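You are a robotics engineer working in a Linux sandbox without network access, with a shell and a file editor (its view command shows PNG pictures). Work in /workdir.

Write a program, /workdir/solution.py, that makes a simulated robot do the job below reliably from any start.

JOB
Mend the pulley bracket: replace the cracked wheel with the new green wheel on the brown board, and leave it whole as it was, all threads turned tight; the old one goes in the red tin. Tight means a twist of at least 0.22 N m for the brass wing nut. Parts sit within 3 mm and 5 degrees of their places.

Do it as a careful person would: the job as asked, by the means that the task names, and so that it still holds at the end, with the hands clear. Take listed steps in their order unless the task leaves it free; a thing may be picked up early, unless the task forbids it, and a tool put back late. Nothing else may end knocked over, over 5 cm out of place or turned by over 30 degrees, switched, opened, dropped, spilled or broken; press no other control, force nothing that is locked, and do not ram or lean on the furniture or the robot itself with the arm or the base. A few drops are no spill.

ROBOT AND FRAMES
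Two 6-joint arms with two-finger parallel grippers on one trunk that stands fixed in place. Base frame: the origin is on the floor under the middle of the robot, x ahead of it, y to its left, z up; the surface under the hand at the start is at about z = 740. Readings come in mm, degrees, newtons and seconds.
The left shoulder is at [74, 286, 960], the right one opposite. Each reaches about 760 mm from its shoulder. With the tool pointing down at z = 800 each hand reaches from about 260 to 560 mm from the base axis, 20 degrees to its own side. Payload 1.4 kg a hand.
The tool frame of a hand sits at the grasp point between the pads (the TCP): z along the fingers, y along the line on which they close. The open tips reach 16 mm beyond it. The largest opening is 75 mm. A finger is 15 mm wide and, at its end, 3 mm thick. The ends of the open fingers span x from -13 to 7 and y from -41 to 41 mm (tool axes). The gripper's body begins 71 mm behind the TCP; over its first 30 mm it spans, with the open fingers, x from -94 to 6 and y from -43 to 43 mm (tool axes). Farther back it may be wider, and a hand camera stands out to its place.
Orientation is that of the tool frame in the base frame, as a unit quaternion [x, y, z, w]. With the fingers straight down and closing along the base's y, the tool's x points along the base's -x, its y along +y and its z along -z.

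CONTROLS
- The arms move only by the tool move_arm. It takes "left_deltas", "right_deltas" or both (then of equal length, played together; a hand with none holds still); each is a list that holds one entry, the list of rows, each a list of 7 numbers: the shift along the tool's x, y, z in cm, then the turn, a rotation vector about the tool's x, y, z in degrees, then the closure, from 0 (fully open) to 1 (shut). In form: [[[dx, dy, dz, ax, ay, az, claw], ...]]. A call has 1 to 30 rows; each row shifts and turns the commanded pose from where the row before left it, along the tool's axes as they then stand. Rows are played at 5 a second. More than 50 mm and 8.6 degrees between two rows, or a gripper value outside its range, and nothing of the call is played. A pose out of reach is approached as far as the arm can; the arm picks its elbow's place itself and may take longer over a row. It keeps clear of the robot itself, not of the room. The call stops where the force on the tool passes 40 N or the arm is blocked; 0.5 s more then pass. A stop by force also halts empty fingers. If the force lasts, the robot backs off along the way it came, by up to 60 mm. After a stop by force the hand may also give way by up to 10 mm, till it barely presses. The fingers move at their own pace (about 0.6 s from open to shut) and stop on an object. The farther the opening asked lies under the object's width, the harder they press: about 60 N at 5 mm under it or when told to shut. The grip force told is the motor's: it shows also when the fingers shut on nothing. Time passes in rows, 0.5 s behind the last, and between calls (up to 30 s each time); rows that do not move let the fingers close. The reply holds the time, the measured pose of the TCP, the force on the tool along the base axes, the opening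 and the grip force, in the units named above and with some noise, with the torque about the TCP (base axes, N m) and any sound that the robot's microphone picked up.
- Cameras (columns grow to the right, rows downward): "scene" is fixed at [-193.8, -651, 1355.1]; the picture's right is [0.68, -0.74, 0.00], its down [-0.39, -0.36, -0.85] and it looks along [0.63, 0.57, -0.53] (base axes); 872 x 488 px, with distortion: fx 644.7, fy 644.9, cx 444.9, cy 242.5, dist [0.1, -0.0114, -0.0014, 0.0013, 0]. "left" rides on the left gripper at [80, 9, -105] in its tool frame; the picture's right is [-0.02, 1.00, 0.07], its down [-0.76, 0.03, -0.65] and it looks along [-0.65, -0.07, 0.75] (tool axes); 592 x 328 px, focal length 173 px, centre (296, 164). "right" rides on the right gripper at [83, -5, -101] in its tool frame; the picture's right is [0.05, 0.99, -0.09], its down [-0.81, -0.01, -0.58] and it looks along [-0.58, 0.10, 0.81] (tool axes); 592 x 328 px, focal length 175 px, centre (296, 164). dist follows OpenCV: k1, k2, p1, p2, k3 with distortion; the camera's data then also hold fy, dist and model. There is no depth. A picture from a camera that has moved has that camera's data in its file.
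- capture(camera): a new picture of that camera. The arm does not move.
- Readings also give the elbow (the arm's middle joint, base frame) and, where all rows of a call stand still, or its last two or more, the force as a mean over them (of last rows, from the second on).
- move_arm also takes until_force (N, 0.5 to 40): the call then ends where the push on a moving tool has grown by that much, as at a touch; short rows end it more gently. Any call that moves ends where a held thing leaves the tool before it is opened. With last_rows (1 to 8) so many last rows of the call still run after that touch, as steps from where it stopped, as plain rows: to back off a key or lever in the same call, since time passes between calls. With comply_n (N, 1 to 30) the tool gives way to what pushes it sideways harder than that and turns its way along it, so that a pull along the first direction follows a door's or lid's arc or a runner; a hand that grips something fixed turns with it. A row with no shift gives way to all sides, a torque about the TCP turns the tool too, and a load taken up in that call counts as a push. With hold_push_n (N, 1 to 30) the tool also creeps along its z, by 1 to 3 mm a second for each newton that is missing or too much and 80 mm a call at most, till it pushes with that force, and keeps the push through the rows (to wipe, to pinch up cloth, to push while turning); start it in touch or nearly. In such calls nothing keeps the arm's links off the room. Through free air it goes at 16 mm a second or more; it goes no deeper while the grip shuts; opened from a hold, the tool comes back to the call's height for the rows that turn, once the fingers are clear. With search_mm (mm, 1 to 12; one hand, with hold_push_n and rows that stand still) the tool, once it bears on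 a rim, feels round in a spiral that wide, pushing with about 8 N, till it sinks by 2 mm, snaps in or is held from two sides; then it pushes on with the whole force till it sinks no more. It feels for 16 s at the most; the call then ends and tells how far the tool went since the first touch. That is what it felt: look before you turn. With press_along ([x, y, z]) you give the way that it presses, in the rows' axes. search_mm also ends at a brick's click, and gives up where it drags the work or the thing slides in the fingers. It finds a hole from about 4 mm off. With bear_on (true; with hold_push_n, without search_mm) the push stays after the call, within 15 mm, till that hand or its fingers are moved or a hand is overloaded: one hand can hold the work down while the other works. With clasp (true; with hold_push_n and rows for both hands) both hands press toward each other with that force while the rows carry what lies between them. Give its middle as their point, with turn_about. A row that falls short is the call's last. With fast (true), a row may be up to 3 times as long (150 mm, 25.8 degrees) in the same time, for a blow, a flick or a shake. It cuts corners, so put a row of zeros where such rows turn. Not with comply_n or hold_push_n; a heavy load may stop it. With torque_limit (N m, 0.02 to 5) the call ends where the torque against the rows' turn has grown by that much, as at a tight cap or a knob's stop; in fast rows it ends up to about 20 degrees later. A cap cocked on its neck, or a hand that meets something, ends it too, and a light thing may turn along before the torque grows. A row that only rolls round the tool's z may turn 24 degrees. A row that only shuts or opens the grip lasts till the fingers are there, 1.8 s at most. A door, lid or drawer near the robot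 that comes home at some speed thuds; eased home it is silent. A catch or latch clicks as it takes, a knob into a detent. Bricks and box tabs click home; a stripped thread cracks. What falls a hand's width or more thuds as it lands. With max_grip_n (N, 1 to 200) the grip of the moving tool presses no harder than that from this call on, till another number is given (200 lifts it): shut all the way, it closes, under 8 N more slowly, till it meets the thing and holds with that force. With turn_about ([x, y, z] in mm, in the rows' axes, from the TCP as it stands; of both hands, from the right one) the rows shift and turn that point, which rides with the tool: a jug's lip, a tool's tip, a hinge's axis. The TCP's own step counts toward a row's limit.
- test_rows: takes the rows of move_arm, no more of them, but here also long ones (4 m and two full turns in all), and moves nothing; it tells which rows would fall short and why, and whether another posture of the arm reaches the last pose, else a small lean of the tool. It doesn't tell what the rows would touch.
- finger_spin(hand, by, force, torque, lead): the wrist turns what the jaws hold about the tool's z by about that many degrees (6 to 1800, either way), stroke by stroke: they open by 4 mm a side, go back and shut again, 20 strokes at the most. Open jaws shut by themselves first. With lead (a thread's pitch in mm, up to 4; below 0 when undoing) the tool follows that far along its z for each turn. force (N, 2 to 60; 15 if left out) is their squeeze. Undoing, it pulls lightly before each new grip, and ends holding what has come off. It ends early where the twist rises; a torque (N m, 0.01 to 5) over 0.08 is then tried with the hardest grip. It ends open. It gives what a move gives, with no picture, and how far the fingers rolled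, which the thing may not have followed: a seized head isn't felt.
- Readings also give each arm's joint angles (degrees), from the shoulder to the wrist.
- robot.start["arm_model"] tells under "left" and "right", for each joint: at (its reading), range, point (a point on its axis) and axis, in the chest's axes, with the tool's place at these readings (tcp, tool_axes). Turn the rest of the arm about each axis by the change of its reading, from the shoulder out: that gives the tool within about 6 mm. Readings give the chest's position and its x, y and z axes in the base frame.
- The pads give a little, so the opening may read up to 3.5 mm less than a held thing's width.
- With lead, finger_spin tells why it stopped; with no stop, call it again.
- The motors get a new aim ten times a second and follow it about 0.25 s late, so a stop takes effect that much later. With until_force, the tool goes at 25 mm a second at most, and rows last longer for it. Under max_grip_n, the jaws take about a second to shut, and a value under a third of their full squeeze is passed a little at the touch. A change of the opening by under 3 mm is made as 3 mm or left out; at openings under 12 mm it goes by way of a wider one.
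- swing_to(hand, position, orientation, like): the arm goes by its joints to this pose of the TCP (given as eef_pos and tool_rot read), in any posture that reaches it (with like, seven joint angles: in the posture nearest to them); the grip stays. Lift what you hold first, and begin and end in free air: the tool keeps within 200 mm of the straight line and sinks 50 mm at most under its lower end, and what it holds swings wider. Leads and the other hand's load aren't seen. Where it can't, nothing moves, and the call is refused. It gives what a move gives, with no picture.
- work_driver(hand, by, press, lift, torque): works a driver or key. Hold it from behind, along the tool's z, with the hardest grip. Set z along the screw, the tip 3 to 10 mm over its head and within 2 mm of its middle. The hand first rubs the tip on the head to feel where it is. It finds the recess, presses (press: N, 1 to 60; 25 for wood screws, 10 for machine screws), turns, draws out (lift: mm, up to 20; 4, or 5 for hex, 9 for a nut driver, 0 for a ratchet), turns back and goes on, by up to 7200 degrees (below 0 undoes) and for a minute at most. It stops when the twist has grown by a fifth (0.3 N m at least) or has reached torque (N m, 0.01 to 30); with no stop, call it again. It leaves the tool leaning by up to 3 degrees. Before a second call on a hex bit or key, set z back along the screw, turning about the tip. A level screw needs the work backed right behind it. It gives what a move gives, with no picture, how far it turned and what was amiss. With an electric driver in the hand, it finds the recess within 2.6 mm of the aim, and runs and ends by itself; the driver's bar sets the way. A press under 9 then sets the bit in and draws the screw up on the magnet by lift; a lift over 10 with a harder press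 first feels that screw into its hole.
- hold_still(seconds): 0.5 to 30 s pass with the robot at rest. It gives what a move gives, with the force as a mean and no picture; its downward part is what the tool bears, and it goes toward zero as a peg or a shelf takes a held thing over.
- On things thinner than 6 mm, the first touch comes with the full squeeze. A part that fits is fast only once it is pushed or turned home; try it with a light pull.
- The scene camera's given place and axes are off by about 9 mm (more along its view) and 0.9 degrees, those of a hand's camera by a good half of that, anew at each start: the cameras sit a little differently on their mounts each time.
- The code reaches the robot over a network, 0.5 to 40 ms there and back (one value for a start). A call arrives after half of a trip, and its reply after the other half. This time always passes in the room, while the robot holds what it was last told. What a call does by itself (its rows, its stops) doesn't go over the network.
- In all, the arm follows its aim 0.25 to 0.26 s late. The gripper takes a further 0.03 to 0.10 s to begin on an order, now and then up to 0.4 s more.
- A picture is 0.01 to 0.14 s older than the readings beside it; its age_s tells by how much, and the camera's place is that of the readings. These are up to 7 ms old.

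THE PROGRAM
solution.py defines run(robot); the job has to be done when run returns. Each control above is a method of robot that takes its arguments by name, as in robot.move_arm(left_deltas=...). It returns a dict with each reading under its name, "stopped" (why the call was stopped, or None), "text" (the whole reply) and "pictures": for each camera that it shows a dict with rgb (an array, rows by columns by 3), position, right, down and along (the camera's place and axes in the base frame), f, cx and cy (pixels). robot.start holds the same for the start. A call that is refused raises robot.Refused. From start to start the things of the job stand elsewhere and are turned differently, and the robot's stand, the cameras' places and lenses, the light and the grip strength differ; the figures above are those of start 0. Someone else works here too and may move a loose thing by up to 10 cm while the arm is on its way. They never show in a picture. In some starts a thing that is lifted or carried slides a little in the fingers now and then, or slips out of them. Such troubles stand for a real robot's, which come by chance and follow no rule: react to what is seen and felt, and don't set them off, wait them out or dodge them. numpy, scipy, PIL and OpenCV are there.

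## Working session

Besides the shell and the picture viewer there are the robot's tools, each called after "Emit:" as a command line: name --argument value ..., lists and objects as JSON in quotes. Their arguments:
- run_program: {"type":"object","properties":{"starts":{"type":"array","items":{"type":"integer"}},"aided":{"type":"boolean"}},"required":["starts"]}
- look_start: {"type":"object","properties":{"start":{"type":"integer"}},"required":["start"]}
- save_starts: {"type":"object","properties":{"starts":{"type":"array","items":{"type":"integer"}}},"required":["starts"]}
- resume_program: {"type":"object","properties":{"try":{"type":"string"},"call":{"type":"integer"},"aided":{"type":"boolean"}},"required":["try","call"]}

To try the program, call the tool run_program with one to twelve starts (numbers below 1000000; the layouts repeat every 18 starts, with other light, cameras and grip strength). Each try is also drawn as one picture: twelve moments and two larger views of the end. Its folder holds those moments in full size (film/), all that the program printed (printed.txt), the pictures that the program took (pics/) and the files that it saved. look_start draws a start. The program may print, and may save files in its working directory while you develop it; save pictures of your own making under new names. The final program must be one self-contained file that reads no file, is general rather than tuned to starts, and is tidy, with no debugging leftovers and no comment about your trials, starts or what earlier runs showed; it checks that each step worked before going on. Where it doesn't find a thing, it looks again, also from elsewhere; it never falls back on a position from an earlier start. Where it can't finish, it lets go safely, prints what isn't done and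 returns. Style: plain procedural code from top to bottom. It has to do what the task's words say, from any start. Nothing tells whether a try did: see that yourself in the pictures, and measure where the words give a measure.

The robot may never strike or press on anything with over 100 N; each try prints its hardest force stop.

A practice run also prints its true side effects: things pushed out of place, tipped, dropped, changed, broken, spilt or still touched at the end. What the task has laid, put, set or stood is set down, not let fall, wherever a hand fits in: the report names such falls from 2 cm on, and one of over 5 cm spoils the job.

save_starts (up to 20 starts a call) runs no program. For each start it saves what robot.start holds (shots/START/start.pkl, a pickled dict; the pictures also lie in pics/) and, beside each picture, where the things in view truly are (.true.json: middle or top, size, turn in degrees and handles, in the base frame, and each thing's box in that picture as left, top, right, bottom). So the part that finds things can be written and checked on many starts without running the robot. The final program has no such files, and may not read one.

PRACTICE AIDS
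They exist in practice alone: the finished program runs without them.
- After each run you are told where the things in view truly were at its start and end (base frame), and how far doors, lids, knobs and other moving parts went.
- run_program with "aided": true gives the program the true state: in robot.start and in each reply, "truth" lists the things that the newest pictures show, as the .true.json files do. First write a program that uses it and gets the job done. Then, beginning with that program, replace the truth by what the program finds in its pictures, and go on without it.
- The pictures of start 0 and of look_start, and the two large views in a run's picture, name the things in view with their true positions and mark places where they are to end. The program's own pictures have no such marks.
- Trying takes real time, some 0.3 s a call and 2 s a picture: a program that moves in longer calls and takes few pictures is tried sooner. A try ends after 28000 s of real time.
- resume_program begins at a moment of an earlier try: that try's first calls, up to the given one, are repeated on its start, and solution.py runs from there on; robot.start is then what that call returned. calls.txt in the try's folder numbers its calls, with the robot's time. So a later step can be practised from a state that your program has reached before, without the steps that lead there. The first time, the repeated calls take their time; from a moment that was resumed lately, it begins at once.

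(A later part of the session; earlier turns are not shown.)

```bash
cd /workdir && cat dev/src/f_handle.py dev/src/g_job.py
```

```text
# ---------------------------------------------------------------- taking and placing parts

def work_heading(hand, place):
    return float(np.clip(bearing_to(hand, place), -45, 45))


def grasp_pose(hand, name, goal=None):
    """How the hand takes a part so that it can also bring it to the goal; None if it cannot."""
    kind, pose = parts[name]["kind"], parts[name]["pose"]
    inner = [0, SIDE[hand] * BAR_GRASP_Y * (kind == "bar"), GRASPS[kind][0]]
    place = apply(pose, inner)
    place[2] = max(place[2], floor_at(place, 15) + TIP)
    yaw = work_heading(hand, place)
    if kind in ("nut", "bar"):
        wanted = -90 * SIDE[hand] if kind == "bar" else yaw
        yaw = wanted + wrap(heading(pose[:, 1]) - wanted, 180)
    stations = [(np.r_[place[:2], CLEAR], yaw)]
    if goal is not None:
        stations.append((np.r_[goal[0], goal[1] + inner[1], CLEAR],
                         yaw if kind == "bar" else work_heading(hand, goal)))
    lean = least_lean(hand, stations)
    return None if lean is None else hand_pose(place, yaw, lean)


def grasp_poses(hands, name, goal):
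    poses = {hand: grasp_pose(hand, name, goal) for hand in hands}
    if any(pose is None for pose in poses.values()):
        raise Failed(f"the {name} is out of reach")
    return poses


def reach_for(hands, name, goal):
    """Bring the open fingers round a part, looking on the way whether it is still there."""
    part = parts[name]
    for _ in range(5):
        if part["at"] == "lost":
            search(name)
        for hand in hands:
            arms[hand]["gap"] = GRASPS[part["kind"]][2]
        for height in (26, 0):
            travel(raised(grasp_poses(hands, name, goal), height))
            views = [look(hand) for hand in hands]
            if part["at"] != "bracket" and not all([see(view, name) for view in views]):
                part["at"] = "lost"
                move(at_least({hand: where(hand) for hand in hands}, CLEAR))
                break
            settle(raised(grasp_poses(hands, name, goal), height), 1.6 if height else 1.1)
        else:
            return grasp_poses(hands, name, goal)
    raise Failed(f"the {name} could not be reached")


def close_on(hands, name):
    """Grip the part between the fingers and note how it sits there."""
    part = parts[name]
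    set_fingers(hands, 0, 40)
    if any(abs(arms[hand]["opening"] + 1 - GRASPS[part["kind"]][1]) > 3.5 for hand in hands):
        raise Failed(f"the fingers missed the {name}")
    for hand in hands:
        view = look(hand, learn=False)
        seen = view["pose"] @ inverse(arms[hand]["mount"])
        about = frame(part["pose"][:3, :3], seen[:3, 3])
        pose, share, _ = fit_part(view, name, part["pose"], lying_slack(part["pose"], 2), about)
        arms[hand]["grip"] = inverse(seen) @ (pose if share > 0.55 else part["pose"])
        note("grip", name, arms[hand]["opening"], "%.2f" % share, told(name, pose), (pose[:3, 3] - seen[:3, 3]).round(1))  #DEV
    for hand in hands:
        arms[hand]["load"] = name
    part["at"] = "hand"


def let_go(name, pose, at):
    hands = holders(name)
    set_fingers(hands, GRASPS[parts[name]["kind"]][2])
    for hand in hands:
        arms[hand]["load"] = None
    parts[name].update(at=at, pose=pose)


def check_hold(name):
    width = GRASPS[parts[name]["kind"]][1]
    if any(arms[hand]["opening"] < width - 6 for hand in holders(name)):
        raise Failed(f"the {name} slipped out of the fingers")


def carrying_poses(name, place, yaw=None):
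    """Poses of the hands at which the part that they hold stands upright at the place."""
    poses = {}
    for hand in holders(name):
        loose = inverse(arms[hand]["grip"])
        wanted = work_heading(hand, place) if yaw is None else yaw
        spin = 0 if name == "bar" else wanted + 90 - heading(loose[:, 1])
        poses[hand] = upright(*place, spin) @ loose
    return poses


def carry(name, place, within, yaw=None):
    """Bring a held part to a place in free air, and true it up by eye."""
    travel(raised(carrying_poses(name, place, yaw), 10))
    for rise in (10, 0) if within < 1 else (10,):
        check_hold(name)
        for hand in holders(name):
            see_load(look(hand))
        poses = carrying_poses(name, place, yaw)
        if rise:
            move(poses, speed=50)
        settle(poses, within)
    return poses


def lay(name, place, yaw=None):
    """Set a held part down, feeling for the surface."""
    poses = carry(name, np.add(place, [0, 0, 4]), 2.0, yaw)
    poses, met = push(poses, -10, 3.5, step=2)
    if len(met) < len(poses):
        raise Failed(f"the {name} did not come to rest")
    rest = pose_of(name)
    move(raised(poses, 1))
    let_go(name, upright(*rest[:2, 3], place[2], heading(rest[:, 0])), "board")
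    move(raised(poses, 35))
    if not any(see(look(hand), name) for hand in poses):
        parts[name]["at"] = "lost"
        raise Failed(f"the {name} is not seen where it was set down")


def thread_on(name, y, top, seat):
    """Lower a held part over the pin that ends at the height top, down to its seat."""
    aside = [(0, 0), (0, 0)] + [r * turn("z", a)[:2, 0] for r in (1.5, 3) for a in range(0, 360, 60)]
    for dx, dy in aside:
        start = carry(name, (dx, y + dy, top + 3), 0.5)
        poses, _ = push(start, seat - top - 6, 7)
        check_hold(name)
        heights = [(where(hand) @ arms[hand]["grip"] @ shift(y=poses[hand][1, 3] - y))[2, 3]
                   for hand in poses]
        note("thread", name, dx, dy, np.round(heights, 1), told(name, pose_of(name)))  #DEV
        if max(heights) < seat + 2.5:
            return poses
        move(start, speed=50)
    raise Failed(f"the {name} would not go on")


# ---------------------------------------------------------------- caps

def hold_down(hand):
    """Press the shut fingertips on the middle of the keeper bar."""
    place = np.array([0, -15.0 * SIDE[hand], NUT_SEAT + TIP])
    yaw = bearing_to(hand, place)
    lean = least_lean(hand, [(place + [0, 0, 55], yaw)], most=58)
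    if lean is None:
        raise Failed("the bracket cannot be held down")
    pose = hand_pose(place, yaw, lean)
    arms[hand]["gap"] = 0
    for height in (20, 4):
        travel(raised({hand: pose}, height))
        look(hand)
    settle(raised({hand: pose}, 4), 1.2)
    pose = push(raised({hand: pose}, 2), -6, 3, step=2)[0][hand]
    for force in range(5, 36, 5):
        glide({hand: loaded_aim(hand, pose, force)}, speed=50)
        st(hand, "hold", lean, force)  #DEV
        if arms[hand]["force"][2] > 19:
            break
    if arms[hand]["force"][2] < 10:
        raise Failed("the bracket is not held down")
    return pose


def remove_cap(hand):
    name, place = hand + " cap", (-120, SIDE[hand] * 195, 0)
    seated = parts[name]["at"] == "bracket"
    poses = reach_for([hand], name, place)
    if seated:
        resting = {OTHER[hand]: hold_down(OTHER[hand])}
    close_on([hand], name)
    if seated:
        for rise in range(3, 22, 3):
            move(raised(poses, rise))
            st(hand, "pull", rise, truth("line br"))  #DEV
            lifted, stuck = where(hand)[2, 3] - poses[hand][2, 3], arms[hand]["force"][2] < -5
            if lifted > 8:
                break
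        if stuck:
            move(poses, speed=30)
            let_go(name, parts[name]["pose"], "bracket")
            raise Failed(f"the {name} would not come off")
        move(resting, raised(resting, 20), speed=80)
        go_home(OTHER[hand])
    lay(name, place)


def fit_cap(hand):
    name, y = hand + " cap", SIDE[hand] * STUD_Y
    reach_for([hand], name, (0, y))
    close_on([hand], name)
    poses = thread_on(name, y, STUD_TOP, CAP_SEAT + 2)
    poses, _ = push(poses, -14, 20, step=2)
    st(hand, "cap", told(name, pose_of(name)))  #DEV
    poses = {hand: frame(poses[hand][:3, :3], where(hand)[:3, 3] + [0, 0, 2])}
    move(poses)
    let_go(name, shift(0, y, CAP_SEAT), "bracket")
    move(raised(poses, 30))
    see(look(hand), name)


# ---------------------------------------------------------------- wing nuts

def fork_pose(hand, angle, z):
    """The hand astride its stud, turned by angle from the middle of its roll."""
    middle, outward = arms[hand]["fork"]
    return frame(outward @ hand_pose((0, 0, 0), middle + angle, 15)[:3, :3],
                 (0, SIDE[hand] * STUD_Y, z))


def set_up_fork(hand, sense):
    """Find how the hand must slant to turn about its stud, and true the turn up by eye."""
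    arm = arms[hand]
    bearing = bearing_to(hand, (0, SIDE[hand] * STUD_Y))
    for slant in range(16):
        arm["fork"] = bearing + arm["errors"][8], turn("ZYZ", [bearing, -slant, -bearing])
        if all(in_reach(hand, fork_pose(hand, angle, FORK_UP)) for angle in (-SWING, 0, SWING)):
            break
    note("fork", slant)  #DEV
    arm["gap"], rests = FORK_GAP, []
    for angle in (85 * sense, 0, -85 * sense):
        travel({hand: fork_pose(hand, angle, FORK_UP + 6)}, FORK_UP if rests else CLEAR)
        look(hand)
        rests.append(arm["rest"])
    arm["rest"] = np.mean(rests, axis=0)


def wing_angle(hand):
    return wrap(see_nut(hand) - arms[hand]["fork"][0], 180)


def stroke(hand, wings, by):
    """Straddle the nut and push its wings round from one angle by up to half a turn."""
    nut, sense = parts[hand + " nut"], np.sign(by)
    start = np.clip(wings, -SWING, SWING)
    end = np.clip(wings + by + sense * PLAY[sense], -SWING, SWING)
    by = end - sense * PLAY[sense] - wings
    z = nut["pose"][2, 3] + 12.5
    now = wrap(heading(where(hand)[:, 1]) - 90 - arms[hand]["fork"][0])
    path = [(angle, z + 22) for angle in np.linspace(now, start, int(abs(start - now) / 23.5) + 2)[1:]]
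    path += [(start, z + 10)]
    path += [(angle, z) for angle in np.linspace(start, end, int(abs(end - start) / 25.1) + 2)]
    path += [(end, z), (end - 17 * sense, z + 6), (end - 17 * sense, z + 22)]
    if not play({hand: [aim_for(hand, fork_pose(hand, *point)) for point in path]}):
        raise Failed(f"the fingers caught on the {hand} nut")
    nut["pose"] = nut["pose"] @ upright(0, 0, PITCH * by / 360, by)
    nut["pose"][2, 3] = np.clip(nut["pose"][2, 3], NUT_SEAT, THREAD_TOP)
    return by


def spin(hand, by):
    """Turn the free-running nut stroke by stroke; above 0 undoes it."""
    sense, wings = np.sign(by), wing_angle(hand)
    while by * sense > 15:
        wings = wrap(wings + 45 * sense, 180) - 45 * sense
        done = stroke(hand, wings, by)
        wings, by = wings + done, by - done


def grip_hub(hand, angle):
    """Lower the fingers round the nut's hub."""
    poses = {hand: fork_pose(hand, angle, parts[hand + " nut"]["pose"][2, 3] + GRASPS["nut"][0])}
    move(raised(poses, 24), poses)
    look(hand)
    settle(poses, 1.0)
    return poses


def remove_nut(hand):
    name, place = hand + " nut", (-120, SIDE[hand] * 135, 0)
    if parts[name]["at"] != "bracket":
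        reach_for([hand], name, place)
        close_on([hand], name)
        return lay(name, place)
    set_up_fork(hand, 1)
    for _ in range(4):
        wings = wing_angle(hand)
        to_go = 360 * (THREAD_TOP - parts[name]["pose"][2, 3]) / PITCH
        spin(hand, 180 * max(np.ceil(to_go / 180 + 0.5), 2) - wings)
        poses = grip_hub(hand, wing_angle(hand))
        close_on([hand], name)
        if not push(poses, 6, 6)[1]:
            move(at_least(poses, CLEAR), speed=60)
            return lay(name, place)
        move(poses)
        let_go(name, parts[name]["pose"], "bracket")
        arms[hand]["gap"] = FORK_GAP
        move(raised(poses, 24))
    raise Failed(f"the {name} would not come off")


def twist(hand):
    """The twist with which the hand turns clockwise, as a mean of several readings."""
    readings = [arms[hand]["torque"][2]]
    for _ in range(3):
        play({hand: [arms[hand]["aim"]]})
        readings.append(arms[hand]["torque"][2])
    return np.mean(readings)


def tighten(hand):
    """Grip the hub and turn it clockwise as far as the wrist goes. True once it is tight."""
    angle = wrap(wing_angle(hand) - 10, 180) + 10
    z = grip_hub(hand, angle)[hand][2, 3]
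    set_fingers([hand], 0)
    angles = np.linspace(angle, -90, int((angle + 90) / 4) + 2)[1:]
    seated = not play({hand: [aim_for(hand, fork_pose(hand, a, z)) for a in angles]}, torque_limit=0.15)
    angle, tight = wrap(heading(where(hand)[:, 1]) - 90 - arms[hand]["fork"][0]), False
    st(hand, "seated", seated, angle, truth("nut"))  #DEV
    while seated and not tight and angle > -SWING:
        angle -= 1.5
        move({hand: fork_pose(hand, angle, z)})
        st(hand, "  tighten", angle, truth("nut")[hand == "left"][3])  #DEV
        tight = arms[hand]["torque"][2] > TIGHT and twist(hand) > TIGHT
    angle = wrap(heading(where(hand)[:, 1]) - 90 - arms[hand]["fork"][0]) + 2
    move({hand: fork_pose(hand, angle, z)})
    set_fingers([hand], FORK_GAP)
    move({hand: fork_pose(hand, angle, z + 24)})
    return tight


def fit_nut(hand):
    name, y = hand + " nut", SIDE[hand] * STUD_Y
    if parts[name]["at"] != "bracket":
        reach_for([hand], name, (0, y))
        close_on([hand], name)
        poses = thread_on(name, y, STUD_TOP, THREAD_TOP)
        let_go(name, upright(0, y, THREAD_TOP, heading(pose_of(name)[:, 0])), "bracket")
        move(at_least(poses, FORK_UP))
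    set_up_fork(hand, -1)
    for _ in range(8):
        wings = wing_angle(hand)
        to_go = 360 * (parts[name]["pose"][2, 3] - NUT_SEAT) / PITCH
        spin(hand, -180 * max(to_go // 180 - 2, 0) - (wings + 100) % 180)
        wing_angle(hand)
        if parts[name]["pose"][2, 3] < NUT_SEAT + 1.8 and tighten(hand):
            return
    raise Failed(f"the {name} did not come tight")


# ---------------------------------------------------------------- bar and wheels

def remove_bar():
    place = (-66, 0, 0)
    poses = reach_for(HANDS, "bar", place)
    close_on(HANDS, "bar")
    if push(poses, 9, 9)[1]:
        move(poses)
        let_go("bar", parts["bar"]["pose"], "bracket")
        raise Failed("the bar would not lift")
    move(at_least(poses, CLEAR), speed=50)
    lay("bar", place)


def fit_bar():
    reach_for(HANDS, "bar", (0, 0))
    close_on(HANDS, "bar")
    poses = thread_on("bar", 0, STUD_TOP, BAR_SEAT)
    let_go("bar", shift(0, 0, BAR_SEAT), "bracket")
    move(at_least(poses, CLEAR))
    go_home(*HANDS)


def fetch_wheel(name, hand, goal):
    """Get a wheel into this hand, by way of the other hand and the board if it lies too far."""
    if parts[name]["at"] == "lost":
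        search(name)
    first = hand if grasp_pose(hand, name, goal) is not None else OTHER[hand]
    if first != hand or tilt(parts[name]["pose"]) > 4:
        place = (-116, SIDE[hand] * 55, 0)
        go_home(OTHER[first])
        reach_for([first], name, place)
        close_on([first], name)
        lay(name, place)
    go_home(OTHER[hand])
    reach_for([hand], name, goal)
    close_on([hand], name)


def bin_old_wheel():
    tin = parts["tin"]
    fetch_wheel("cracked wheel", "left", tin["pose"][:3, 3])
    for _ in range(4):
        place = tin["pose"][:3, 3] + [0, 0, 4]
        straight = work_heading("left", place)
        yaw = straight + np.clip(wrap(heading(tin["pose"][:, 1]) - straight, 180), -25, 25)
        travel(carrying_poses("cracked wheel", place + [0, 0, 40], yaw))
        if not see(look("left"), "tin"):
            search("tin")
        elif length(tin["pose"][:2, 3] - place[:2]) < 4:
            lay("cracked wheel", tin["pose"][:3, 3] + [0, 0, 4], yaw)
            return go_home("left")
    raise Failed("the tin was not reached")


def fit_new_wheel():
    y = state["axle"]
    far = least_lean("right", [((0, y, CLEAR), work_heading("right", (0, y)))]) is None
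    hand = "left" if far else "right"
    fetch_wheel("new wheel", hand, (0, y))
    thread_on("new wheel", y, AXLE_TOP, WHEEL_SEAT)
    let_go("new wheel", shift(0, y, WHEEL_SEAT), "bracket")
    go_home(hand)


# ---------------------------------------------------------------- the job

def start_up(robot):
    state["robot"] = robot
    for hand in HANDS:
        arms[hand] = {"gap": FULL_OPENING, "load": None, "rest": np.zeros(6), "sightings": []}
    take_readings(robot.start)
    things = [("bar", "bar", "pale", "bracket", (0, 0, BAR_SEAT)),
              ("tin", "tin", "red", "lost", (0, BOARD_Y[1], 0)),
              ("new wheel", "wheel", "green", "lost", (0, BOARD_Y[0], 0))]
    things += [(f"wheel {y}", "wheel", "green", "bracket", (0, y, WHEEL_SEAT)) for y in AXLES]
    for hand in HANDS:
        arms[hand]["aim"] = arms[hand]["read"]
        things += [(hand + " cap", "cap", "black", "bracket", (0, SIDE[hand] * STUD_Y, CAP_SEAT)),
                   (hand + " nut", "nut", "brass", "bracket", (0, SIDE[hand] * STUD_Y, NUT_SEAT))]
    for name, kind, colour, at, place in things:
        parts[name] = {"kind": kind, "colour": colour, "at": at, "pose": shift(*place)}


def survey():
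    """Find the bracket with both hands, tell which wheel is cracked, find the tin and new wheel."""
    greens = []
    for hand in HANDS:
        find_bracket(hand)
        for place, yaw, lean in (((-60, 140, 100), -45, 12), ((-50, 120, 110), 0, 20)):
            travel({hand: hand_pose(np.multiply(place, [1, SIDE[hand], 1]), SIDE[hand] * yaw, lean)})
            view = look(hand)
            tops = np.array([[(-19, y + along, WHEEL_SEAT + 16) for along in (-8, 0, 8)] for y in AXLES])
            greens.append(sample(green_mask(view).astype(np.float32), pixels_of(view, tops)).mean(axis=1))
        search("tin" if hand == "left" else "new wheel")
    odd = [y for y, green in zip(AXLES, np.max(greens, axis=0)) if green < 0.5]
    note("greens", np.array(greens).tolist())  #DEV
    if len(odd) != 1:
        raise Failed("the cracked wheel was not made out")
    state["axle"] = odd[0]
    parts["cracked wheel"] = {**parts.pop(f"wheel {odd[0]}"), "colour": "pale"}


STEPS = [("find the parts", survey),
         ("pull the right cap off", remove_cap, "right"),
         ("pull the left cap off", remove_cap, "left"),
         ("undo the right nut", remove_nut, "right"),
         ("undo the left nut", remove_nut, "left"),
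         ("lift the keeper bar off", remove_bar),
         ("put the cracked wheel in the tin", bin_old_wheel),
         ("fit the new wheel", fit_new_wheel),
         ("put the keeper bar back", fit_bar),
         ("tighten the right nut", fit_nut, "right"),
         ("tighten the left nut", fit_nut, "left"),
         ("push the right cap on", fit_cap, "right"),
         ("push the left cap on", fit_cap, "left")]
```

```bash
cd /workdir && cat dev/src/c_shapes.py dev/src/d_vision.py
```

```text
# ---------------------------------------------------------------- shapes

def solid(corners, outline=True):
    """A convex body: its faces' planes, and its edges in short pieces with their two faces."""
    hull = ConvexHull(np.array(corners, float))
    ends, faces = [], []
    for index, neighbours in enumerate(hull.neighbors):
        for other in neighbours[neighbours > index]:
            pair = hull.equations[[index, other]]
            if outline and pair[0, :3] @ pair[1, :3] < 0.9999:
                a, b = hull.points[np.intersect1d(hull.simplices[index], hull.simplices[other])]
                stops = np.linspace(a, b, int(length(b - a) / 20) + 2)
                ends += zip(stops[:-1], stops[1:])
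                faces += [pair] * (len(stops) - 1)
    return {"corners": hull.points[hull.vertices],
            "planes": np.unique(hull.equations.round(5), axis=0),
            "ends": np.reshape(ends, (-1, 2, 3)), "faces": np.reshape(faces, (-1, 2, 4))}


def block(xs, ys, zs):
    return solid([(x, y, z) for x in xs for y in ys for z in zs])


def turned(profile, y=0.0, outline=True):
    """A round body about an upright axis, from pairs of radius and height."""
    angles = np.linspace(0, 2 * np.pi, 36 if profile[0][0] > 10 else 20, endpoint=False)
    return solid([(r * np.cos(a), y + r * np.sin(a), z) for r, z in profile for a in angles],
                 outline)


def hole(radius, z, y=0.0):
    return turned([(radius, z), (radius - 0.05, z + 0.01)], y)


def make_shapes():
    """Bodies of each kind of thing, about the middle of its underside."""
    bracket = [block((-149.9, 69.6), (-449.5, 449.5), (-8, 0)),
               block((-21.65, 21.65), (-194.5, 189.1), (0, 5.4)),
               block((-44.9, 44.9), (189.1, 195), (0, 69.7))]
    bracket += [turned([(4, 5.4), (4, AXLE_TOP)], y) for y in AXLES]
    for s in (-1, 1):
        bracket += [turned([(7.5, 5.4), (7.5, BAR_SEAT)], s * STUD_Y, outline=False),
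                    turned([(4, BAR_SEAT), (4, STUD_TOP - 1), (3.2, STUD_TOP)], s * STUD_Y),
                    block((-13.8, 13.8), (s * 195.7, s * 204.4), (0, 5.7))]
        bracket += [block((t * 22.6, t * 31.4), (s * 141.2, s * 168.8), (0, 5.7)) for t in (-1, 1)]
    wing = [(7, 2.5), (12.7, 2.5), (20, 14), (18.2, 20), (11.6, 20), (7, 10.5)]
    nut = [turned([(7.8, 0), (7.8, 10.7)])]
    nut += [solid([(x, s * y, z) for y, z in wing for x in (-1.75, 1.75)]) for s in (-1, 1)]
    bar = [block((-11, 11), (-172, 172), (0, 7.85))]
    bar += [hole(4.85, 7.85, y) for y in AXLES + (-STUD_Y, STUD_Y)]
    angles = np.radians(np.r_[0:360:30, 89.9:360:90] + 0.05)
    ways = np.c_[np.cos(angles), np.sin(angles)]
    tin = [solid([(*corner, z) for corner in np.sign(ways) * [47, 37] + 8 * ways for z in (0, 30)])]
    return {"bracket": bracket, "nut": nut, "bar": bar, "tin": tin,
            "wheel": [turned([(25.9, 0), (25.9, 15.8)]), hole(4.6, 15.8)],
            "cap": [turned([(7.45, 0), (7.45, 14.5), (5, 17)])]}


SHAPES = make_shapes()


# ---------------------------------------------------------------- fitting shapes to pictures

def camera_pose(picture):
    axes = np.array([picture["right"], picture["down"], picture["along"]], float).T
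    return frame(Rotation.from_matrix(axes).as_matrix(), picture["position"])


def make_view(picture):
    """A picture ready for use; 'pose' is its camera's pose, 'hidden' marks what the hands cover."""
    rgb = np.asarray(picture["rgb"], np.float32)
    return {"rgb": rgb, "light": (rgb / 255) ** 2.2, "f": picture["f"],
            "centre": np.array([picture["cx"], picture["cy"]]) - 0.5,
            "pose": camera_pose(picture), "hidden": np.zeros(rgb.shape[:2], np.uint8)}


def project(view, points):
    """Pixels of points that are given in the camera's frame."""
    return view["f"] * points[..., :2] / np.maximum(points[..., 2:], 1.0) + view["centre"]


def pixels_of(view, points):
    return project(view, apply(inverse(view["pose"]), points))


def on_level(view, pixels, height):
    """Where the rays through these pixels meet a level plane."""
    rays = np.c_[(np.reshape(pixels, (-1, 2)) - view["centre"]) / view["f"],
                 np.ones(np.size(pixels) // 2)] @ view["pose"][:3, :3].T
    eye = view["pose"][:3, 3]
    return eye + rays * (height - eye[2]) / np.minimum(rays[:, 2:], -1e-3)


def sample(image, pixels, method=cv2.INTER_LINEAR):
    pixels = pixels.astype(np.float32)
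    return cv2.remap(image, pixels[..., 0], pixels[..., 1], method)


def in_sight(view, pixels):
    rows, columns = view["hidden"].shape
    inside = np.all((pixels > 5) & (pixels < [columns - 6, rows - 6]), axis=1)
    x, y = pixels[inside].round().astype(int).T
    inside[inside] = view["hidden"][y, x] == 0
    return inside


def silhouette(view, hulls, grow=0):
    """Mask of convex point sets that are given in the camera's frame."""
    mask = np.zeros_like(view["hidden"])
    for points in hulls:
        if points[:, 2].max() > 10:
            cv2.fillConvexPoly(mask, cv2.convexHull(project(view, points).round().astype(np.int32)), 1)
    return cv2.dilate(mask, np.ones((2 * grow + 1, 2 * grow + 1), np.uint8))


def gripper_hulls(opening):
    """Convex point sets that cover a gripper, about its pinch point."""
    tip = np.vstack([FINGER[1:7], [-25, 0, -11.3]])
    root = np.array([FINGER[6], FINGER[1], [8, 36, -66], [8, 0, -72], [-66, 0, -72], [-66, 28, -72]])
    hulls = [(half + [0, opening / 2, 0]) * [1, s, 1] for half in (tip, root) for s in (-1, 1)]
    hulls.append(np.array([(x, y, z) for x in (8, -94) for y in (-50, 50) for z in (-64, -110)]))
    return [hull - PINCH for hull in hulls]


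def covered(body, eye, points):
    """Which of the points the body hides from the eye."""
    normals, offsets = body["planes"][:, :3], body["planes"][:, 3] + 0.2
    slope = (points - eye) @ normals.T
    crossing = -(normals @ eye + offsets) / np.where(np.abs(slope) < 1e-9, 1e-9, slope)
    enter = np.where(slope < 0, crossing, 0).max(axis=1)
    return enter < np.where(slope >= 0, crossing, 1).min(axis=1).clip(max=1)


def outline_points(view, things, screens=()):
    """Points about 2 px apart on the visible edges of things, with directions and weights.

    Things and screens are pairs of a kind and a pose in the camera's frame."""
    pieces = []
    for kind, pose in things:
        eye = np.r_[inverse(pose)[:3, 3], 1]
        for body in SHAPES[kind]:
            front = body["faces"] @ eye > 0
            sharp = np.sum(body["faces"][:, 0, :3] * body["faces"][:, 1, :3], axis=1) < 0.5
            shown = (front[:, 0] != front[:, 1]) | (front[:, 0] & sharp)
            pieces.append(apply(pose, body["ends"][shown]))
    ends = np.vstack(pieces)
    ends = ends[ends[:, :, 2].min(axis=1) > 25]
    spans = np.linalg.norm(project(view, ends[:, 1]) - project(view, ends[:, 0]), axis=1)
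    counts = np.ceil(spans / 2.2).clip(1, 60).astype(int)
    piece = np.repeat(np.arange(len(ends)), counts)
    along = (np.arange(len(piece)) - (np.cumsum(counts) - counts)[piece] + 0.5) / counts[piece]
    ways = (ends[:, 1] - ends[:, 0])[piece]
    points = ends[piece, 0] + along[:, None] * ways
    keep = np.nonzero(in_sight(view, project(view, points)) & (spans[piece] > 0.1))[0]
    for kind, pose in list(things) + list(screens):
        back = inverse(pose)
        for body in SHAPES[kind]:
            keep = keep[~covered(body, back[:3, 3], apply(back, points[keep]))]
    return points[keep], ways[keep], (spans / counts / 2.2)[piece][keep]


def image_normals(view, points, ways):
    pixels = project(view, points)
    along = project(view, points + 1e-3 * ways) - pixels
    along /= np.linalg.norm(along, axis=1, keepdims=True) + 1e-12
    return pixels, along[:, ::-1] * [-1, 1]


def edges_across(view, pixels, normals, reach):
    """Offsets and strengths of the picture's edges along each normal."""
    steps = np.arange(-reach - 1, reach + 1.01, 0.5)
    lines = pixels[:, None] + steps[:, None] * normals[:, None]
    aside = (normals[:, ::-1] * [1, -1])[:, None]
    light = sum(sample(view["light"], lines + k * aside, cv2.INTER_CUBIC) for k in (-1, 0, 1)) / 3
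    slope = np.linalg.norm(light[:, 2:] - light[:, :-2], axis=2)
    before, here, after = slope[:, :-2], slope[:, 1:-1], slope[:, 2:]
    contrast = 116 * here / (np.abs(light[:, 2:-2]).mean(axis=2) + 0.01) ** 0.55
    peak = (here >= before) & (here > after) & (contrast > 8)
    peak &= here > 0.3 * cv2.dilate(here, np.ones((1, 9), np.uint8))
    offsets = steps[2:-2] + 0.25 * (before - after) / np.minimum(before - 2 * here + after, -1e-9)
    return np.where(peak, offsets, 0), peak * contrast / (contrast + 25)


def crowded(pixels, normals):
    """Which outline points have another edge so near that the two blur together."""
    a, b = cKDTree(pixels).query_pairs(2.8, output_type="ndarray").T
    gap = pixels[b] - pixels[a]
    across = np.abs(np.sum(gap * normals[a], axis=1))
    beside = (across > 0.6) & (np.sum(gap ** 2, axis=1) - across ** 2 < 1.5)
    return np.isin(np.arange(len(pixels)), np.r_[a[beside], b[beside]])


def fit_edges(view, things, pose, slack, screens=(), reaches=(6, 4, 2.5, 2)):
    """Move a rigid group of things till its outline lies on the picture's edges.

    The pose is the group's, in the camera's frame; slack tells how far it may be off along
    and about its own axes. Gives the new pose, the share of the outline that found an edge,
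    and how many points that share amounts to."""
    stiffness = 0.5 / np.r_[slack[:3], np.radians(slack[3:])] ** 2
    moved = np.zeros(6)
    for reach in reaches:
        points, ways, weights = outline_points(view, [(k, pose @ p) for k, p in things], screens)
        if len(points) < 8:
            return pose, 0.0, 0.0
        pixels, normals = image_normals(view, points, ways)
        weights = weights * np.where(crowded(pixels, normals), 0.2, 1)
        offsets, strengths = edges_across(view, pixels, normals, reach)
        local, every = apply(inverse(pose), points), np.arange(len(points))
        for _ in range(5):
            points = apply(pose, local)
            gaps = offsets - np.sum((project(view, points) - pixels) * normals, axis=1)[:, None]
            votes = strengths / (1 + (gaps / (0.6 * reach - 0.7)) ** 2) ** 2
            best = votes.argmax(axis=1)
            gap, weight = gaps[every, best], votes[every, best] * weights
            depth = points[:, 2:]
            pull = np.c_[normals, -np.sum(normals * points[:, :2] / depth, axis=1)]
            pull = (view["f"] / depth * pull) @ pose[:3, :3]
            slopes = np.c_[pull, np.cross(local, pull)]
            step = np.linalg.solve(slopes.T @ (slopes * weight[:, None]) + np.diag(stiffness),
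                                   slopes.T @ (weight * gap) - stiffness * moved)
            moved += step
            pose = pose @ frame(turn_by(np.degrees(step[3:])), step[:3])
    found = weights @ ((np.abs(gap) < 0.8) & (weight > 0))
    return pose, found / weights.sum(), found


def merit(fit):
    return fit[1] ** 3 * fit[2]


def edge_maps(view):
    """How much edge there is around each pixel, for twelve directions."""
    if "edges" not in view:
        smooth = cv2.GaussianBlur(view["rgb"], (0, 0), 0.7)
        dx, dy = cv2.Sobel(smooth, -1, 1, 0) / 8, cv2.Sobel(smooth, -1, 0, 1) / 8
        xx, yy, xy = np.sum(dx * dx, axis=2), np.sum(dy * dy, axis=2), np.sum(dx * dy, axis=2)
        angle, strength = 0.5 * np.arctan2(2 * xy, xx - yy), (xx + yy) / (xx + yy + 144)
        maps = [strength * np.cos(angle - k * np.pi / 12) ** 8 * (view["hidden"] == 0)
                for k in range(12)]
        view["edges"] = np.array([cv2.GaussianBlur(m, (0, 0), 1.5)
                                  - 0.7 * cv2.GaussianBlur(m, (0, 0), 6) for m in maps])
    return view["edges"]


def slide_search(view, things, pose, span):
    """The group's pose, slid by up to span pixels to where its outline meets most edges."""
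    points, ways, weights = outline_points(view, [(k, pose @ p) for k, p in things])
    if len(points) < 8:
        return 0.0, pose
    maps = np.pad(edge_maps(view), ((0, 0), (span, span), (span, span)))
    pixels, normals = image_normals(view, points, ways)
    bins = np.round(heading(normals.T) / 15).astype(int) % 12
    score = sum(weight * maps[k, y:y + 2 * span + 1, x:x + 2 * span + 1]
                for k, (x, y), weight in zip(bins, pixels.round().astype(int), weights))
    y, x = np.array(np.unravel_index(score.argmax(), score.shape)) - span
    scale = np.median(points[:, 2]) / view["f"]
    return score.max(), shift(x * scale, y * scale) @ pose


# ---------------------------------------------------------------- where the hands are

def finger_outline(opening):
    """Points on both fingers' outlines, about the pinch point, and the outlines' directions."""
    points, ways = [], []
    for s in (-1, 1):
        corners = (FINGER + [0, opening / 2, 0]) * [1, s, 1] - PINCH
        for a, b, count in zip(corners[:-1], corners[1:], (14, 5, 4, 2, 6, 6, 8, 8)):
            points += [a + (k + 0.5) / count * (b - a) for k in range(count)]
            ways += [s * (b - a)] * count
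    return np.array(points), np.array(ways)


def calibrate_mount(hand, view):
    """Find how the camera sits on its gripper from the fingers' dark outlines."""
    arm = arms[hand]
    given = inverse(arm["read"]) @ view["pose"]
    points, ways = finger_outline(arm["opening"])
    _, normals = image_normals(view, apply(inverse(given), points), ways @ given[:3, :3])
    grey = cv2.GaussianBlur(np.log(view["rgb"].max(axis=2) + 20), (0, 0), 0.8)
    grid = np.mgrid[-13:13.1:1.0, -13:13.1:1.0, -21:21.1:2.0].reshape(3, -1).T
    pixels = project(view, apply(inverse(given), points) - grid[:, None])
    contrast = sample(grey, pixels + 1.5 * normals) - sample(grey, pixels - 1.5 * normals)
    change = np.r_[grid[np.abs(contrast.clip(-0.5, 0.5).sum(axis=1)).argmax()], 0, 0, 0]

    def outline_at(change):
        return project(view, apply(inverse(given @ frame(turn_by(change[3:]), change[:3])), points))

    for reach in (3, 2):
        pixels = outline_at(change)
        offsets, strengths = edges_across(view, pixels, normals, reach)
        edge = pixels + normals * offsets[np.arange(len(points)), strengths.argmax(axis=1), None]
        weights = strengths.max(axis=1) * 3

        def misfit(change):
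            gaps = np.sum((outline_at(change) - edge) * normals, axis=1)
            return np.r_[gaps * weights, change[3:] / 0.35]

        result = least_squares(misfit, change, loss="cauchy")
        change = result.x
    share = np.mean((np.abs(result.fun[:-3]) < 1) & (weights > 0))
    return given @ frame(turn_by(change[3:]), change[:3]), share


def holders(name):
    return [hand for hand in HANDS if arms[hand]["load"] == name]


def pose_of(name):
    hands = holders(name)
    return where(hands[0]) @ arms[hands[0]]["grip"] if hands else parts[name]["pose"]


def fixed_things():
    """The bracket on its board and the parts that are known to sit on it."""
    return [("bracket", np.eye(4))] + [(part["kind"], part["pose"]) for part in parts.values()
                                       if part["at"] == "bracket"]


def hide_hands(view):
    """Mark what the grippers and their loads cover in a view."""
    hulls = []
    for hand in HANDS:
        if "errors" in arms[hand]:
            pose = inverse(view["pose"]) @ where(hand)
            hulls += [apply(pose, hull) for hull in gripper_hulls(arms[hand]["opening"])
                      if hand == view["hand"] or apply(pose, hull)[:, 2].min() > 10]
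    view["hidden"] = silhouette(view, hulls, 2)


def locate_camera(view, guess, search=False):
    """Fit the bracket to a view. Gives the camera's pose and how well it fits."""
    things, start = fixed_things(), inverse(guess)
    screens = [(part["kind"], inverse(view["pose"]) @ pose_of(name))
               for name, part in parts.items() if part["at"] in ("hand", "board")]
    slack, reaches = np.array([3, 3, 3, 0.7, 0.7, 0.7]), (6, 4, 2.5, 2)
    if search:
        start = slide_search(view, things, start, 30)[1]
        slack, reaches = 20 * slack, (12, 8, 5, 3, 2)
    hand = where(view["hand"])
    pose, share, count = fit_edges(view, [(kind, inverse(hand) @ pose) for kind, pose in things],
                                   start @ hand, slack, screens, reaches)
    return hand @ inverse(pose), share, count


def search_camera(view, best, rounds):
    """Try to better a poor fit of the camera's pose by starting from poses around it."""
    chance = np.random.default_rng(0)
    for _ in range(rounds):
        if best[1] > 0.87:
            break
        jolt = frame(turn_by(chance.normal(0, 2.5, 3)), chance.normal(0, 14, 3))
        best = max(best, locate_camera(view, jolt @ best[0], search=True), key=merit)
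    return best


def photograph(hand):
    view = make_view(state["robot"].capture(camera=hand)["pictures"][hand])
    view["hand"] = hand
    return view


def look(hand, learn=True):
    """Take a picture with a hand's camera and tell from it where the hand truly is."""
    arm, view = arms[hand], photograph(hand)
    view["pose"] = where(hand) @ arm["mount"]
    hide_hands(view)
    fit = locate_camera(view, view["pose"])
    if fit[1] < 0.8:
        fit = max(fit, locate_camera(view, view["pose"], search=True), key=merit)
    pose, share, count = search_camera(view, fit, 20 if len(arm["sightings"]) < 4 else 0)
    view["sure"] = share > 0.55 and count > 60
    note("look", hand, "%.2f %d" % (share, count), difference(pose @ inverse(arm["mount"]), where(hand)), view=view, pose=pose)  #DEV
    if view["sure"]:
        view["pose"] = pose
        if learn:
            learn_pose(hand, pose @ inverse(arm["mount"]))
    return view


def green_mask(view):
    red, green, blue = np.moveaxis(cv2.GaussianBlur(view["rgb"], (0, 0), 0.8) + 4, 2, 0)
    return (green > 1.25 * red) & (green > 1.05 * blue) & (green > 35) & (view["hidden"] == 0)


def bracket_guesses(view, level):
    """Likely places of the bracket in the base frame, each with the axle that lacks green."""
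    ground = np.mgrid[250:750:4, -500:500:4].transpose(1, 2, 0).astype(float)
    green = sample(green_mask(view).astype(np.float32),
                   pixels_of(view, np.dstack([ground, np.full(ground.shape[:2], level + 18)])))
    green = np.tanh(6 * cv2.GaussianBlur(green, (0, 0), 3))
    cells = np.dstack(np.meshgrid(np.arange(green.shape[1]), np.arange(green.shape[0])))
    guesses = {}
    for yaw in range(-36, 37, 2):
        along = turn("z", yaw)[1::-1, 1] / 4
        wheels = [sample(green, cells + y * along) for y in AXLES]
        for odd in range(4):
            score = sum(wheels) - 2 * wheels[odd]
            if score.max() > guesses.get(odd, (0,))[0]:
                x, y = ground[np.unravel_index(score.argmax(), score.shape)]
                guesses[odd] = (score.max(), np.array([x, y, level, yaw]))
    return [guess for _, guess in sorted(guesses.values(), key=lambda g: -g[0])]


def find_bracket(hand):
    """Look over the table till the hand's camera has found its own fingers and the bracket."""
    arm, side = arms[hand], SIDE[hand]
    for x, y, z, yaw in ((380, 180, 940, 0), (400, 130, 960, -10), (350, 260, 920, -10)):
        glide({hand: hand_pose((x, side * y, z), side * yaw, 18)})
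        view = photograph(hand)
        arm["mount"], fingers = calibrate_mount(hand, view)
        view["pose"] = arm["read"] @ arm["mount"]
        fits = []
        for guess in bracket_guesses(view, 748.0):
            arm["errors"] = np.r_[guess, np.zeros(6)]
            view["pose"] = where(hand) @ arm["mount"]
            hide_hands(view)
            fits.append(search_camera(view, locate_camera(view, view["pose"], search=True), 20))
            if fits[-1][1] > 0.87:
                break
        pose, share, count = max(fits, key=merit, default=(None, 0, 0))
        note("find", hand, fingers, [(round(float(f[1]), 2), int(f[2])) for f in fits], view=view, pose=pose)  #DEV
        if fingers > 0.7 and share > 0.82 and count > 250:
            board = arm["read"] @ arm["mount"] @ inverse(pose)
            arm["errors"][:4] = [*board[:3, 3], heading(board[:, 0])]
            learn_pose(hand, pose @ inverse(arm["mount"]))
            view["pose"] = pose
            return view
    raise Failed("the bracket was not found")
```

```bash
cd /workdir && cat dev/src/e_parts.py dev/devkit.py dev/x1.py dev/e7.py dev/e8.py dev/build.sh dev/lg dev/fk dev/fl dev/rv.py
```

```text
# ---------------------------------------------------------------- where the parts are

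def floor_at(place, rim=0.0):
    """Height of the board, or beside it of the table."""
    on_board = (BOARD_X[0] - rim < place[0] < BOARD_X[1] + rim
                and BOARD_Y[0] - rim < place[1] < BOARD_Y[1] + rim)
    return 0.0 if on_board else TABLE


def things_beside(view, name):
    """The bracket and all other known parts, in the camera's frame."""
    back = inverse(view["pose"])
    return [("bracket", back)] + [(part["kind"], back @ pose_of(other))
                                  for other, part in parts.items()
                                  if other not in (name, "tin") and part["at"] != "lost"]


def fit_part(view, name, pose, slack, about=None, reaches=(4, 2.5, 2)):
    """Fit one part to a view; the slack counts along and about the axes of 'about'."""
    about = pose if about is None else about
    inner = inverse(about) @ pose
    found, share, count = fit_edges(view, [(parts[name]["kind"], inner)],
                                    inverse(view["pose"]) @ about, np.array(slack, float),
                                    things_beside(view, name), reaches)
    return view["pose"] @ found @ inner, share, count


def lying_slack(pose, way):
    level = floor_at(pose[:3, 3], -8) == 0 and tilt(pose) < 2
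    return (way, way, 0.05, 0.1, 0.1, 3 * way) if level else (way, way, 1, 3, 3, 3 * way)


def see(view, name):
    """Refit a part that lies loose. False if it is no longer there."""
    part = parts[name]
    pose, share, count = fit_part(view, name, part["pose"], lying_slack(part["pose"], 3))
    note("see", name, "%.2f %d" % (share, count), told(name, pose))  #DEV
    if not view["sure"] or share < 0.6 or count < 8:
        return False
    part["pose"] = pose
    return True


def colour_mask(view, colour):
    """Pixels of a colour, judged against the brown of the board."""
    ground = np.mgrid[-140:-30:10, -440:440:10, 0:1].reshape(3, -1).T
    pixels = pixels_of(view, ground)
    shades = np.log(cv2.GaussianBlur(view["rgb"], (0, 0), 0.8) + 8)
    x, y = pixels[in_sight(view, pixels)].astype(int).T
    board = np.median(shades[y, x], axis=0) if len(x) > 20 else np.log([170, 120, 95])
    red, green, blue = np.moveaxis(shades - board, 2, 0)
    return {"green": green_mask(view),
            "red": (red - green > 0.35) & (green - blue < 0.25),
            "brass": (green - blue > 0.45) & (red - green < 0.35),
            "black": (red < -0.85) & (np.abs(red - blue + 0.5) < 0.4) & ~green_mask(view),
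            "pale": (green > 0.2) & (red - green < -0.1) & ~green_mask(view)}[colour]


def patches(view, name):
    """Rims of the largest patches that have the part's colour and belong to nothing known.

    With each comes a mask of the rim pixels beside which something may cover the part."""
    known = [apply(pose, body["corners"]) for kind, pose in things_beside(view, name)
             for body in SHAPES[kind][kind == "bracket":]]
    blocked = np.pad((view["hidden"] | silhouette(view, known, 1))[1:-1, 1:-1], 1, constant_values=1)
    mask = (colour_mask(view, parts[name]["colour"]) & (blocked == 0)).astype(np.uint8)
    mask = cv2.morphologyEx(mask, cv2.MORPH_CLOSE, np.ones((3, 3), np.uint8))
    rims = cv2.findContours(mask, cv2.RETR_EXTERNAL, cv2.CHAIN_APPROX_NONE)[0]
    blocked = cv2.dilate(blocked, np.ones((5, 5), np.uint8))
    return [(rim[:, 0], blocked[rim[:, 0, 1], rim[:, 0, 0]] > 0)
            for rim in sorted(rims, key=cv2.contourArea)[-4:] if cv2.contourArea(rim) > 25]


def lying_pose(kind, x, y, yaw):
    """How a part lies at a place; a wheel may lean on the board's far edge."""
    over = x - BOARD_X[1]
    if kind == "wheel" and 0 < over < 22:
        slope = -TABLE / (26 + over)
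        return frame(turn("y", np.degrees(np.arcsin(slope))), (x, y, -over * slope))
    return upright(x, y, floor_at((x, y)), yaw)


def fit_patch(view, kind, rim, cut, yaw):
    """The lying pose at which a part's shape spans the patch, and how many pixels it is off."""
    corners = np.vstack([body["corners"] for body in SHAPES[kind]])
    ways = np.array([turn("z", angle)[:2, 0] for angle in range(0, 360, 15)]).T
    spans, open_ended = (rim @ ways).max(axis=0), cut[(rim @ ways).argmax(axis=0)]

    def misfit(place):
        over = (pixels_of(view, apply(lying_pose(kind, *place), corners)) @ ways).max(axis=0) - spans
        return np.where(open_ended & (over > 0), 0.1 * over, over)

    middle = on_level(view, rim.mean(axis=0), corners[:, 2].mean())[0]
    result = least_squares(misfit, [*middle[:2], yaw], loss="soft_l1", max_nfev=20)
    return lying_pose(kind, *result.x), np.abs(result.fun).mean()


def spot(view, name):
    """Find a loose part anywhere in a view."""
    part = parts[name]
    yaws = [0] if part["kind"] in ("wheel", "cap") else range(0, 180, 45)
    guesses = [fit_patch(view, part["kind"], rim, cut, yaw)
               for rim, cut in patches(view, name) for yaw in yaws]
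    fits = [fit_part(view, name, pose, lying_slack(pose, 2)) for pose, off in guesses if off < 2.5]
    pose, share, count = max(fits, key=merit, default=(None, 0, 0))
    note("spot", name, np.round([g[1] for g in guesses], 1), "%.2f %d" % (share, count), told(name, pose) if fits else "")  #DEV
    if not view["sure"] or share < 0.6 or count < 12:
        return False
    part.update(at="board", pose=pose)
    return True


def search(name):
    """Look over the board for a part, first where it was last."""
    part = parts[name]
    part["at"] = "lost"
    stations = [(hand, np.array([x, SIDE[hand] * y, 125.0])) for hand in HANDS
                for x in (-70, -150, 10) for y in (310, 190, 60)]
    stations.sort(key=lambda station: length(station[1] + [50, 0, 0] - part["pose"][:3, 3]))
    for hand, place in stations:
        pose = hand_pose(place, 0, 12)
        if in_reach(hand, pose) and arms[hand]["load"] != "bar":
            travel({hand: pose})
            if spot(look(hand), name):
                return
    raise Failed(f"the {name} was not found")


def see_load(view):
    """Correct the grip where the part in the fingers has slid."""
    arm = arms[view["hand"]]
    hand = view["pose"] @ inverse(arm["mount"])
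    kept = fit_part(view, arm["load"], hand @ arm["grip"], [0.01] * 6, hand, reaches=(2,))
    slid = max((fit_part(view, arm["load"], shift(z=-sunk) @ hand @ arm["grip"],
                         (3, 0.5, 3, 2, 8, 2), hand) for sunk in (0, 4, 8)), key=merit)
    note("load", arm["load"], "%.2f %d %.2f" % (kept[1], kept[2], slid[1]), difference(slid[0], kept[0]).round(1), told(arm["load"], kept[0]))  #DEV
    if slid[1] > max(kept[1] + 0.15, 0.55):
        arm["grip"] = inverse(hand) @ slid[0]


def see_nut(hand):
    """Look how high the nut stands on its stud. Gives the heading of its wings."""
    name, view = hand + " nut", look(hand, learn=False)
    fits = [fit_part(view, name, upright(0, SIDE[hand] * STUD_Y, z, yaw), (0.3, 0.3, 3, 0.5, 0.5, 15))
            for z in np.linspace(NUT_SEAT, THREAD_TOP, 3) for yaw in range(0, 180, 20)]
    pose, share, _ = max(fits, key=merit)
    note("nut", "%.2f" % share, told(name, pose))  #DEV
    if share < 0.5:
        raise Failed(f"the {name} is not seen on its stud")
    parts[name]["pose"] = upright(0, SIDE[hand] * STUD_Y, pose[2, 3], heading(pose[:, 0]))
    return heading(pose[:, 1])


# ======== DEV
import pickle as _pk, time as _time, traceback as _tb, zlib as _zl
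np.set_printoptions(precision=2, suppress=True, linewidth=220)
REC = []; _LOG = []; VIEWS = []
def note(*a, view=None, pose=None):
    r = state.get("robot")
    _LOG.append("[%d %.0fs] " % (getattr(r, "n", 0), getattr(r, "t", 0)) + " ".join(("%.2f" % x if isinstance(x, float) else str(x)) for x in a))
    if view is not None and pose is not None:
        VIEWS.append((r.n, pose, fixed_things(), np.packbits(view["hidden"])))
def truth(name, k=None):
    W = state["robot"].W; out = []
    for t in state["robot"].truth or []:
        if name in t["name"] and "foot_top_z" in t:
            out.append(np.r_[apply(inverse(W), t["centre"]), wrap(t["yaw"] + 90 - heading(W[:, 0])), t["tilt"]].round(1))
    return sorted(out, key=lambda o: o[1])
def checkpoint():
    r = state["robot"]
    r.marks[r.n] = _pk.dumps((arms, parts, {k: v for k, v in state.items() if k != "robot"}, r.W)); note("CHECKPOINT", r.n)
class Recorder:
    def __init__(s, robot):
        s.r = robot; s.start = robot.start; s.Refused = robot.Refused; s.n = 0; s.t = 0; s.marks = {}; s.W = None
        s.truth = robot.start.get("truth"); REC.append(("start", {}, dict(robot.start)))
        if s.truth and not robot.start.get("time_s", 1):
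            g = lambda n: [t for t in s.truth if t["name"] == n and "centre" in t]
            c = sorted([np.array(t["centre"]) for t in g("thread cap")], key=lambda c: c[1]); o = (c[0] + c[1]) / 2
            s.W = upright(o[0], o[1], g("cracked wheel")[0]["centre"][2] - 14, heading(c[1] - c[0]) - 90)
    def __getattr__(s, name):
        def call(**kw):
            r = getattr(s.r, name)(**kw); s.n += 1; s.t = r.get("time_s", s.t); s.truth = r.get("truth", s.truth); s.last = r
            REC.append((name, kw, dict(r)))
            odd = [l for l in r["text"].split("\n") if not l.startswith(("left_", "right_", "chest", "time_s", "head", "taken", "left joints", "right joints", "right_mean", "left_mean")) and "stops so far" not in l]
            if odd: note("   >>", " | ".join(odd)[:260])
            return r
        return call
def restore(folder, n):
    a, p, s, W = _pk.loads(_pk.load(open(folder + "/marks.pkl", "rb"))[n])
    arms.update(a); parts.update(p); state.update(s); state["robot"].W = W; state["robot"].n = n
_run = run
def run(robot):
    r = Recorder(robot); state["robot"] = r; t0 = _time.time()
    try:
        _run(r)
    except Exception:
        note(_tb.format_exc()); print(_tb.format_exc()[-600:])
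    note("real", _time.time() - t0, "cpu", _time.process_time())
    open("log.txt", "w").write("\n".join(_LOG) + "\n")
    for _, _, rep in REC:
        rep["pictures"] = {c: {k: v for k, v in p.items() if k != "rgb"} for c, p in rep.get("pictures", {}).items()}
    _pk.dump((REC, VIEWS), open("rec.pkl", "wb")); _pk.dump(r.marks, open("marks.pkl", "wb"))
def st(h,*a):
    A=arms[h]; note(*a,'at',where(h)[:3,3].round(1),'dq',(joints_for(h,A['aim'])-joints_for(h,A['read']))[3:].round(1),'F',A['force'],A['torque'][2],'op',A['opening'])
def told(name,pose):
    k=parts[name]['kind']; key={'new wheel':'green wheel','cracked wheel':'cracked','bar':'keeper','tin':'red tin'}.get(name,k)
    c=apply(pose,[0,0,{'cap':8.5,'nut':10,'bar':4,'wheel':8,'tin':15}[k]]); s='%s y%.0f t%.0f'%(pose[:3,3].round(1),heading(pose[:,0]),tilt(pose))
    T=truth(key)
    if T:
        t=min(T,key=lambda t:length(t[:3]-c)); s+=' err %s %.0f T%d'%((c-t[:3]).round(1),wrap(heading(pose[:,0])-t[3]+90*(k=='tin'),180)*(k in('nut','bar','tin')),t[4])
    return s
def run(robot):
    start_up(robot)
    for title,step,*args in STEPS[:3]:
        note('=====',title); step(*args); checkpoint()
    global TIGHT
    TIGHT=1.5
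    set_up_fork('left',-1); tighten('left')
def run(robot):
    start_up(robot)
    for title,step,*args in STEPS:
        note('=====',title); step(*args); checkpoint()
#!/bin/bash
# build.sh [experiment.py] -> dev build with recorder;  build.sh final -> clean build
cd /workdir
if [ "$1" = final ]; then cat dev/src/*.py | grep -v '#DEV' > solution.py
else cat dev/src/*.py $1 dev/devkit.py > solution.py; fi
python3 -c "import solution"
#!/bin/bash
d=$(ls -d /workdir/runs/$1* | tail -1); sed 's/array//g; s/  */ /g; s/\[ /[/g; s/ \]/]/g; s/\. / /g; s/\.\]/]/g; s/ ,/,/g; s/-0\([] ,]\)/0\1/g' $d/log.txt | cut -c1-${2:-230}
#!/bin/bash
echo "$@" | tr ' ' '\n' | tr ',' ' ' | xargs -P2 -I{} sh -c 'python3 /workdir/dev/fake.py {} | grep "^[0-9]\|^solution\|Error\|Refused\|FAKE" | tail -5 | cut -c1-200'
#!/bin/bash
sed 's/array//g; s/  */ /g; s/\[ /[/g; s/ \]/]/g; s/\. / /g; s/\.\]/]/g; s/ ,/,/g; s/-0\([] ,]\)/0\1/g' /workdir/tmp/fake/$1/log.txt | cut -c1-${2:-160}
"""helpers to load recorded runs.  CLI: rv.py RUN scale cols box|- n1 n2 ... (call numbers; overlay unless n has 'r' suffix)"""
import sys,glob,pickle; sys.path.insert(0,'/workdir')
import solution as S
from solution import *
def load(run):
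    d=glob.glob(f'/workdir/runs/{run}*')[0]; R,V=pickle.load(open(d+'/rec.pkl','rb'))
    files=sorted([f for f in glob.glob(d+'/pics/*.png') if int(f.split('/')[-1].split('_')[0])>0],key=lambda f:int(f.split('/')[-1].split('_')[0]))
    caps=[i for i,r in enumerate(R) if r[0]=='capture']; base=len(open(d+'/calls.txt').read().strip().split('\n'))-(len(R)-1)
    pics={}
    for i,f in zip(caps,files[len(files)-len(caps):]):
        c=R[i][1]['camera']; pics[i+base]=(c,R[i][2]['pictures'][c],f)
    return dict(dir=d,R={i+base:r for i,r in enumerate(R)},V={v[0]:v[1:] for v in V},pics=pics)
def view_of(L,n):
    c,p,f=L['pics'][n]; v=make_view({**p,'rgb':cv2.imread(f)[...,::-1]}); v['hand']=c
    if n in L['V']:
        v['pose'],v['things'],h=L['V'][n]; v['hidden']=np.unpackbits(h).reshape(v['hidden'].shape)
    return v
def overlay(v,things,sc):
    im=cv2.resize(v['rgb'][...,::-1].astype('u1'),None,fx=sc,fy=sc,interpolation=cv2.INTER_CUBIC)
    if things:
        P,_,_=outline_points(v,[(k,inverse(v['pose'])@p) for k,p in things])
        for u in project(v,P): cv2.circle(im,tuple(np.round((u+.5)*sc-.5).astype(int).tolist()),1,(255,0,0),-1)
    return im
def sheet(ims,cols,out='/workdir/tmp/v.png'):
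    ims=[cv2.resize(i,ims[0].shape[1::-1]) for i in ims]
    while len(ims)%cols: ims.append(ims[0]*0)
    cv2.imwrite(out,np.vstack([np.hstack(ims[i:i+cols]) for i in range(0,len(ims),cols)]))
def crop(im,box,sc,label):
    if box: im=im[int(box[1]*sc):int(box[3]*sc),int(box[0]*sc):int(box[2]*sc)].copy()
    cv2.putText(im,str(label),(3,16),0,0.6,(0,255,255),2); return im
if __name__=='__main__':
    L=load(sys.argv[1]); sc=float(sys.argv[2]); box=None if sys.argv[4]=='-' else list(map(int,sys.argv[4].split(','))); ims=[]
    for a in sys.argv[5:]:
        v=view_of(L,int(a.rstrip('r'))); ims.append(crop(overlay(v,None if a[-1]=='r' else v.get('things'),sc),box,sc,a))
    sheet(ims,int(sys.argv[3]))
```

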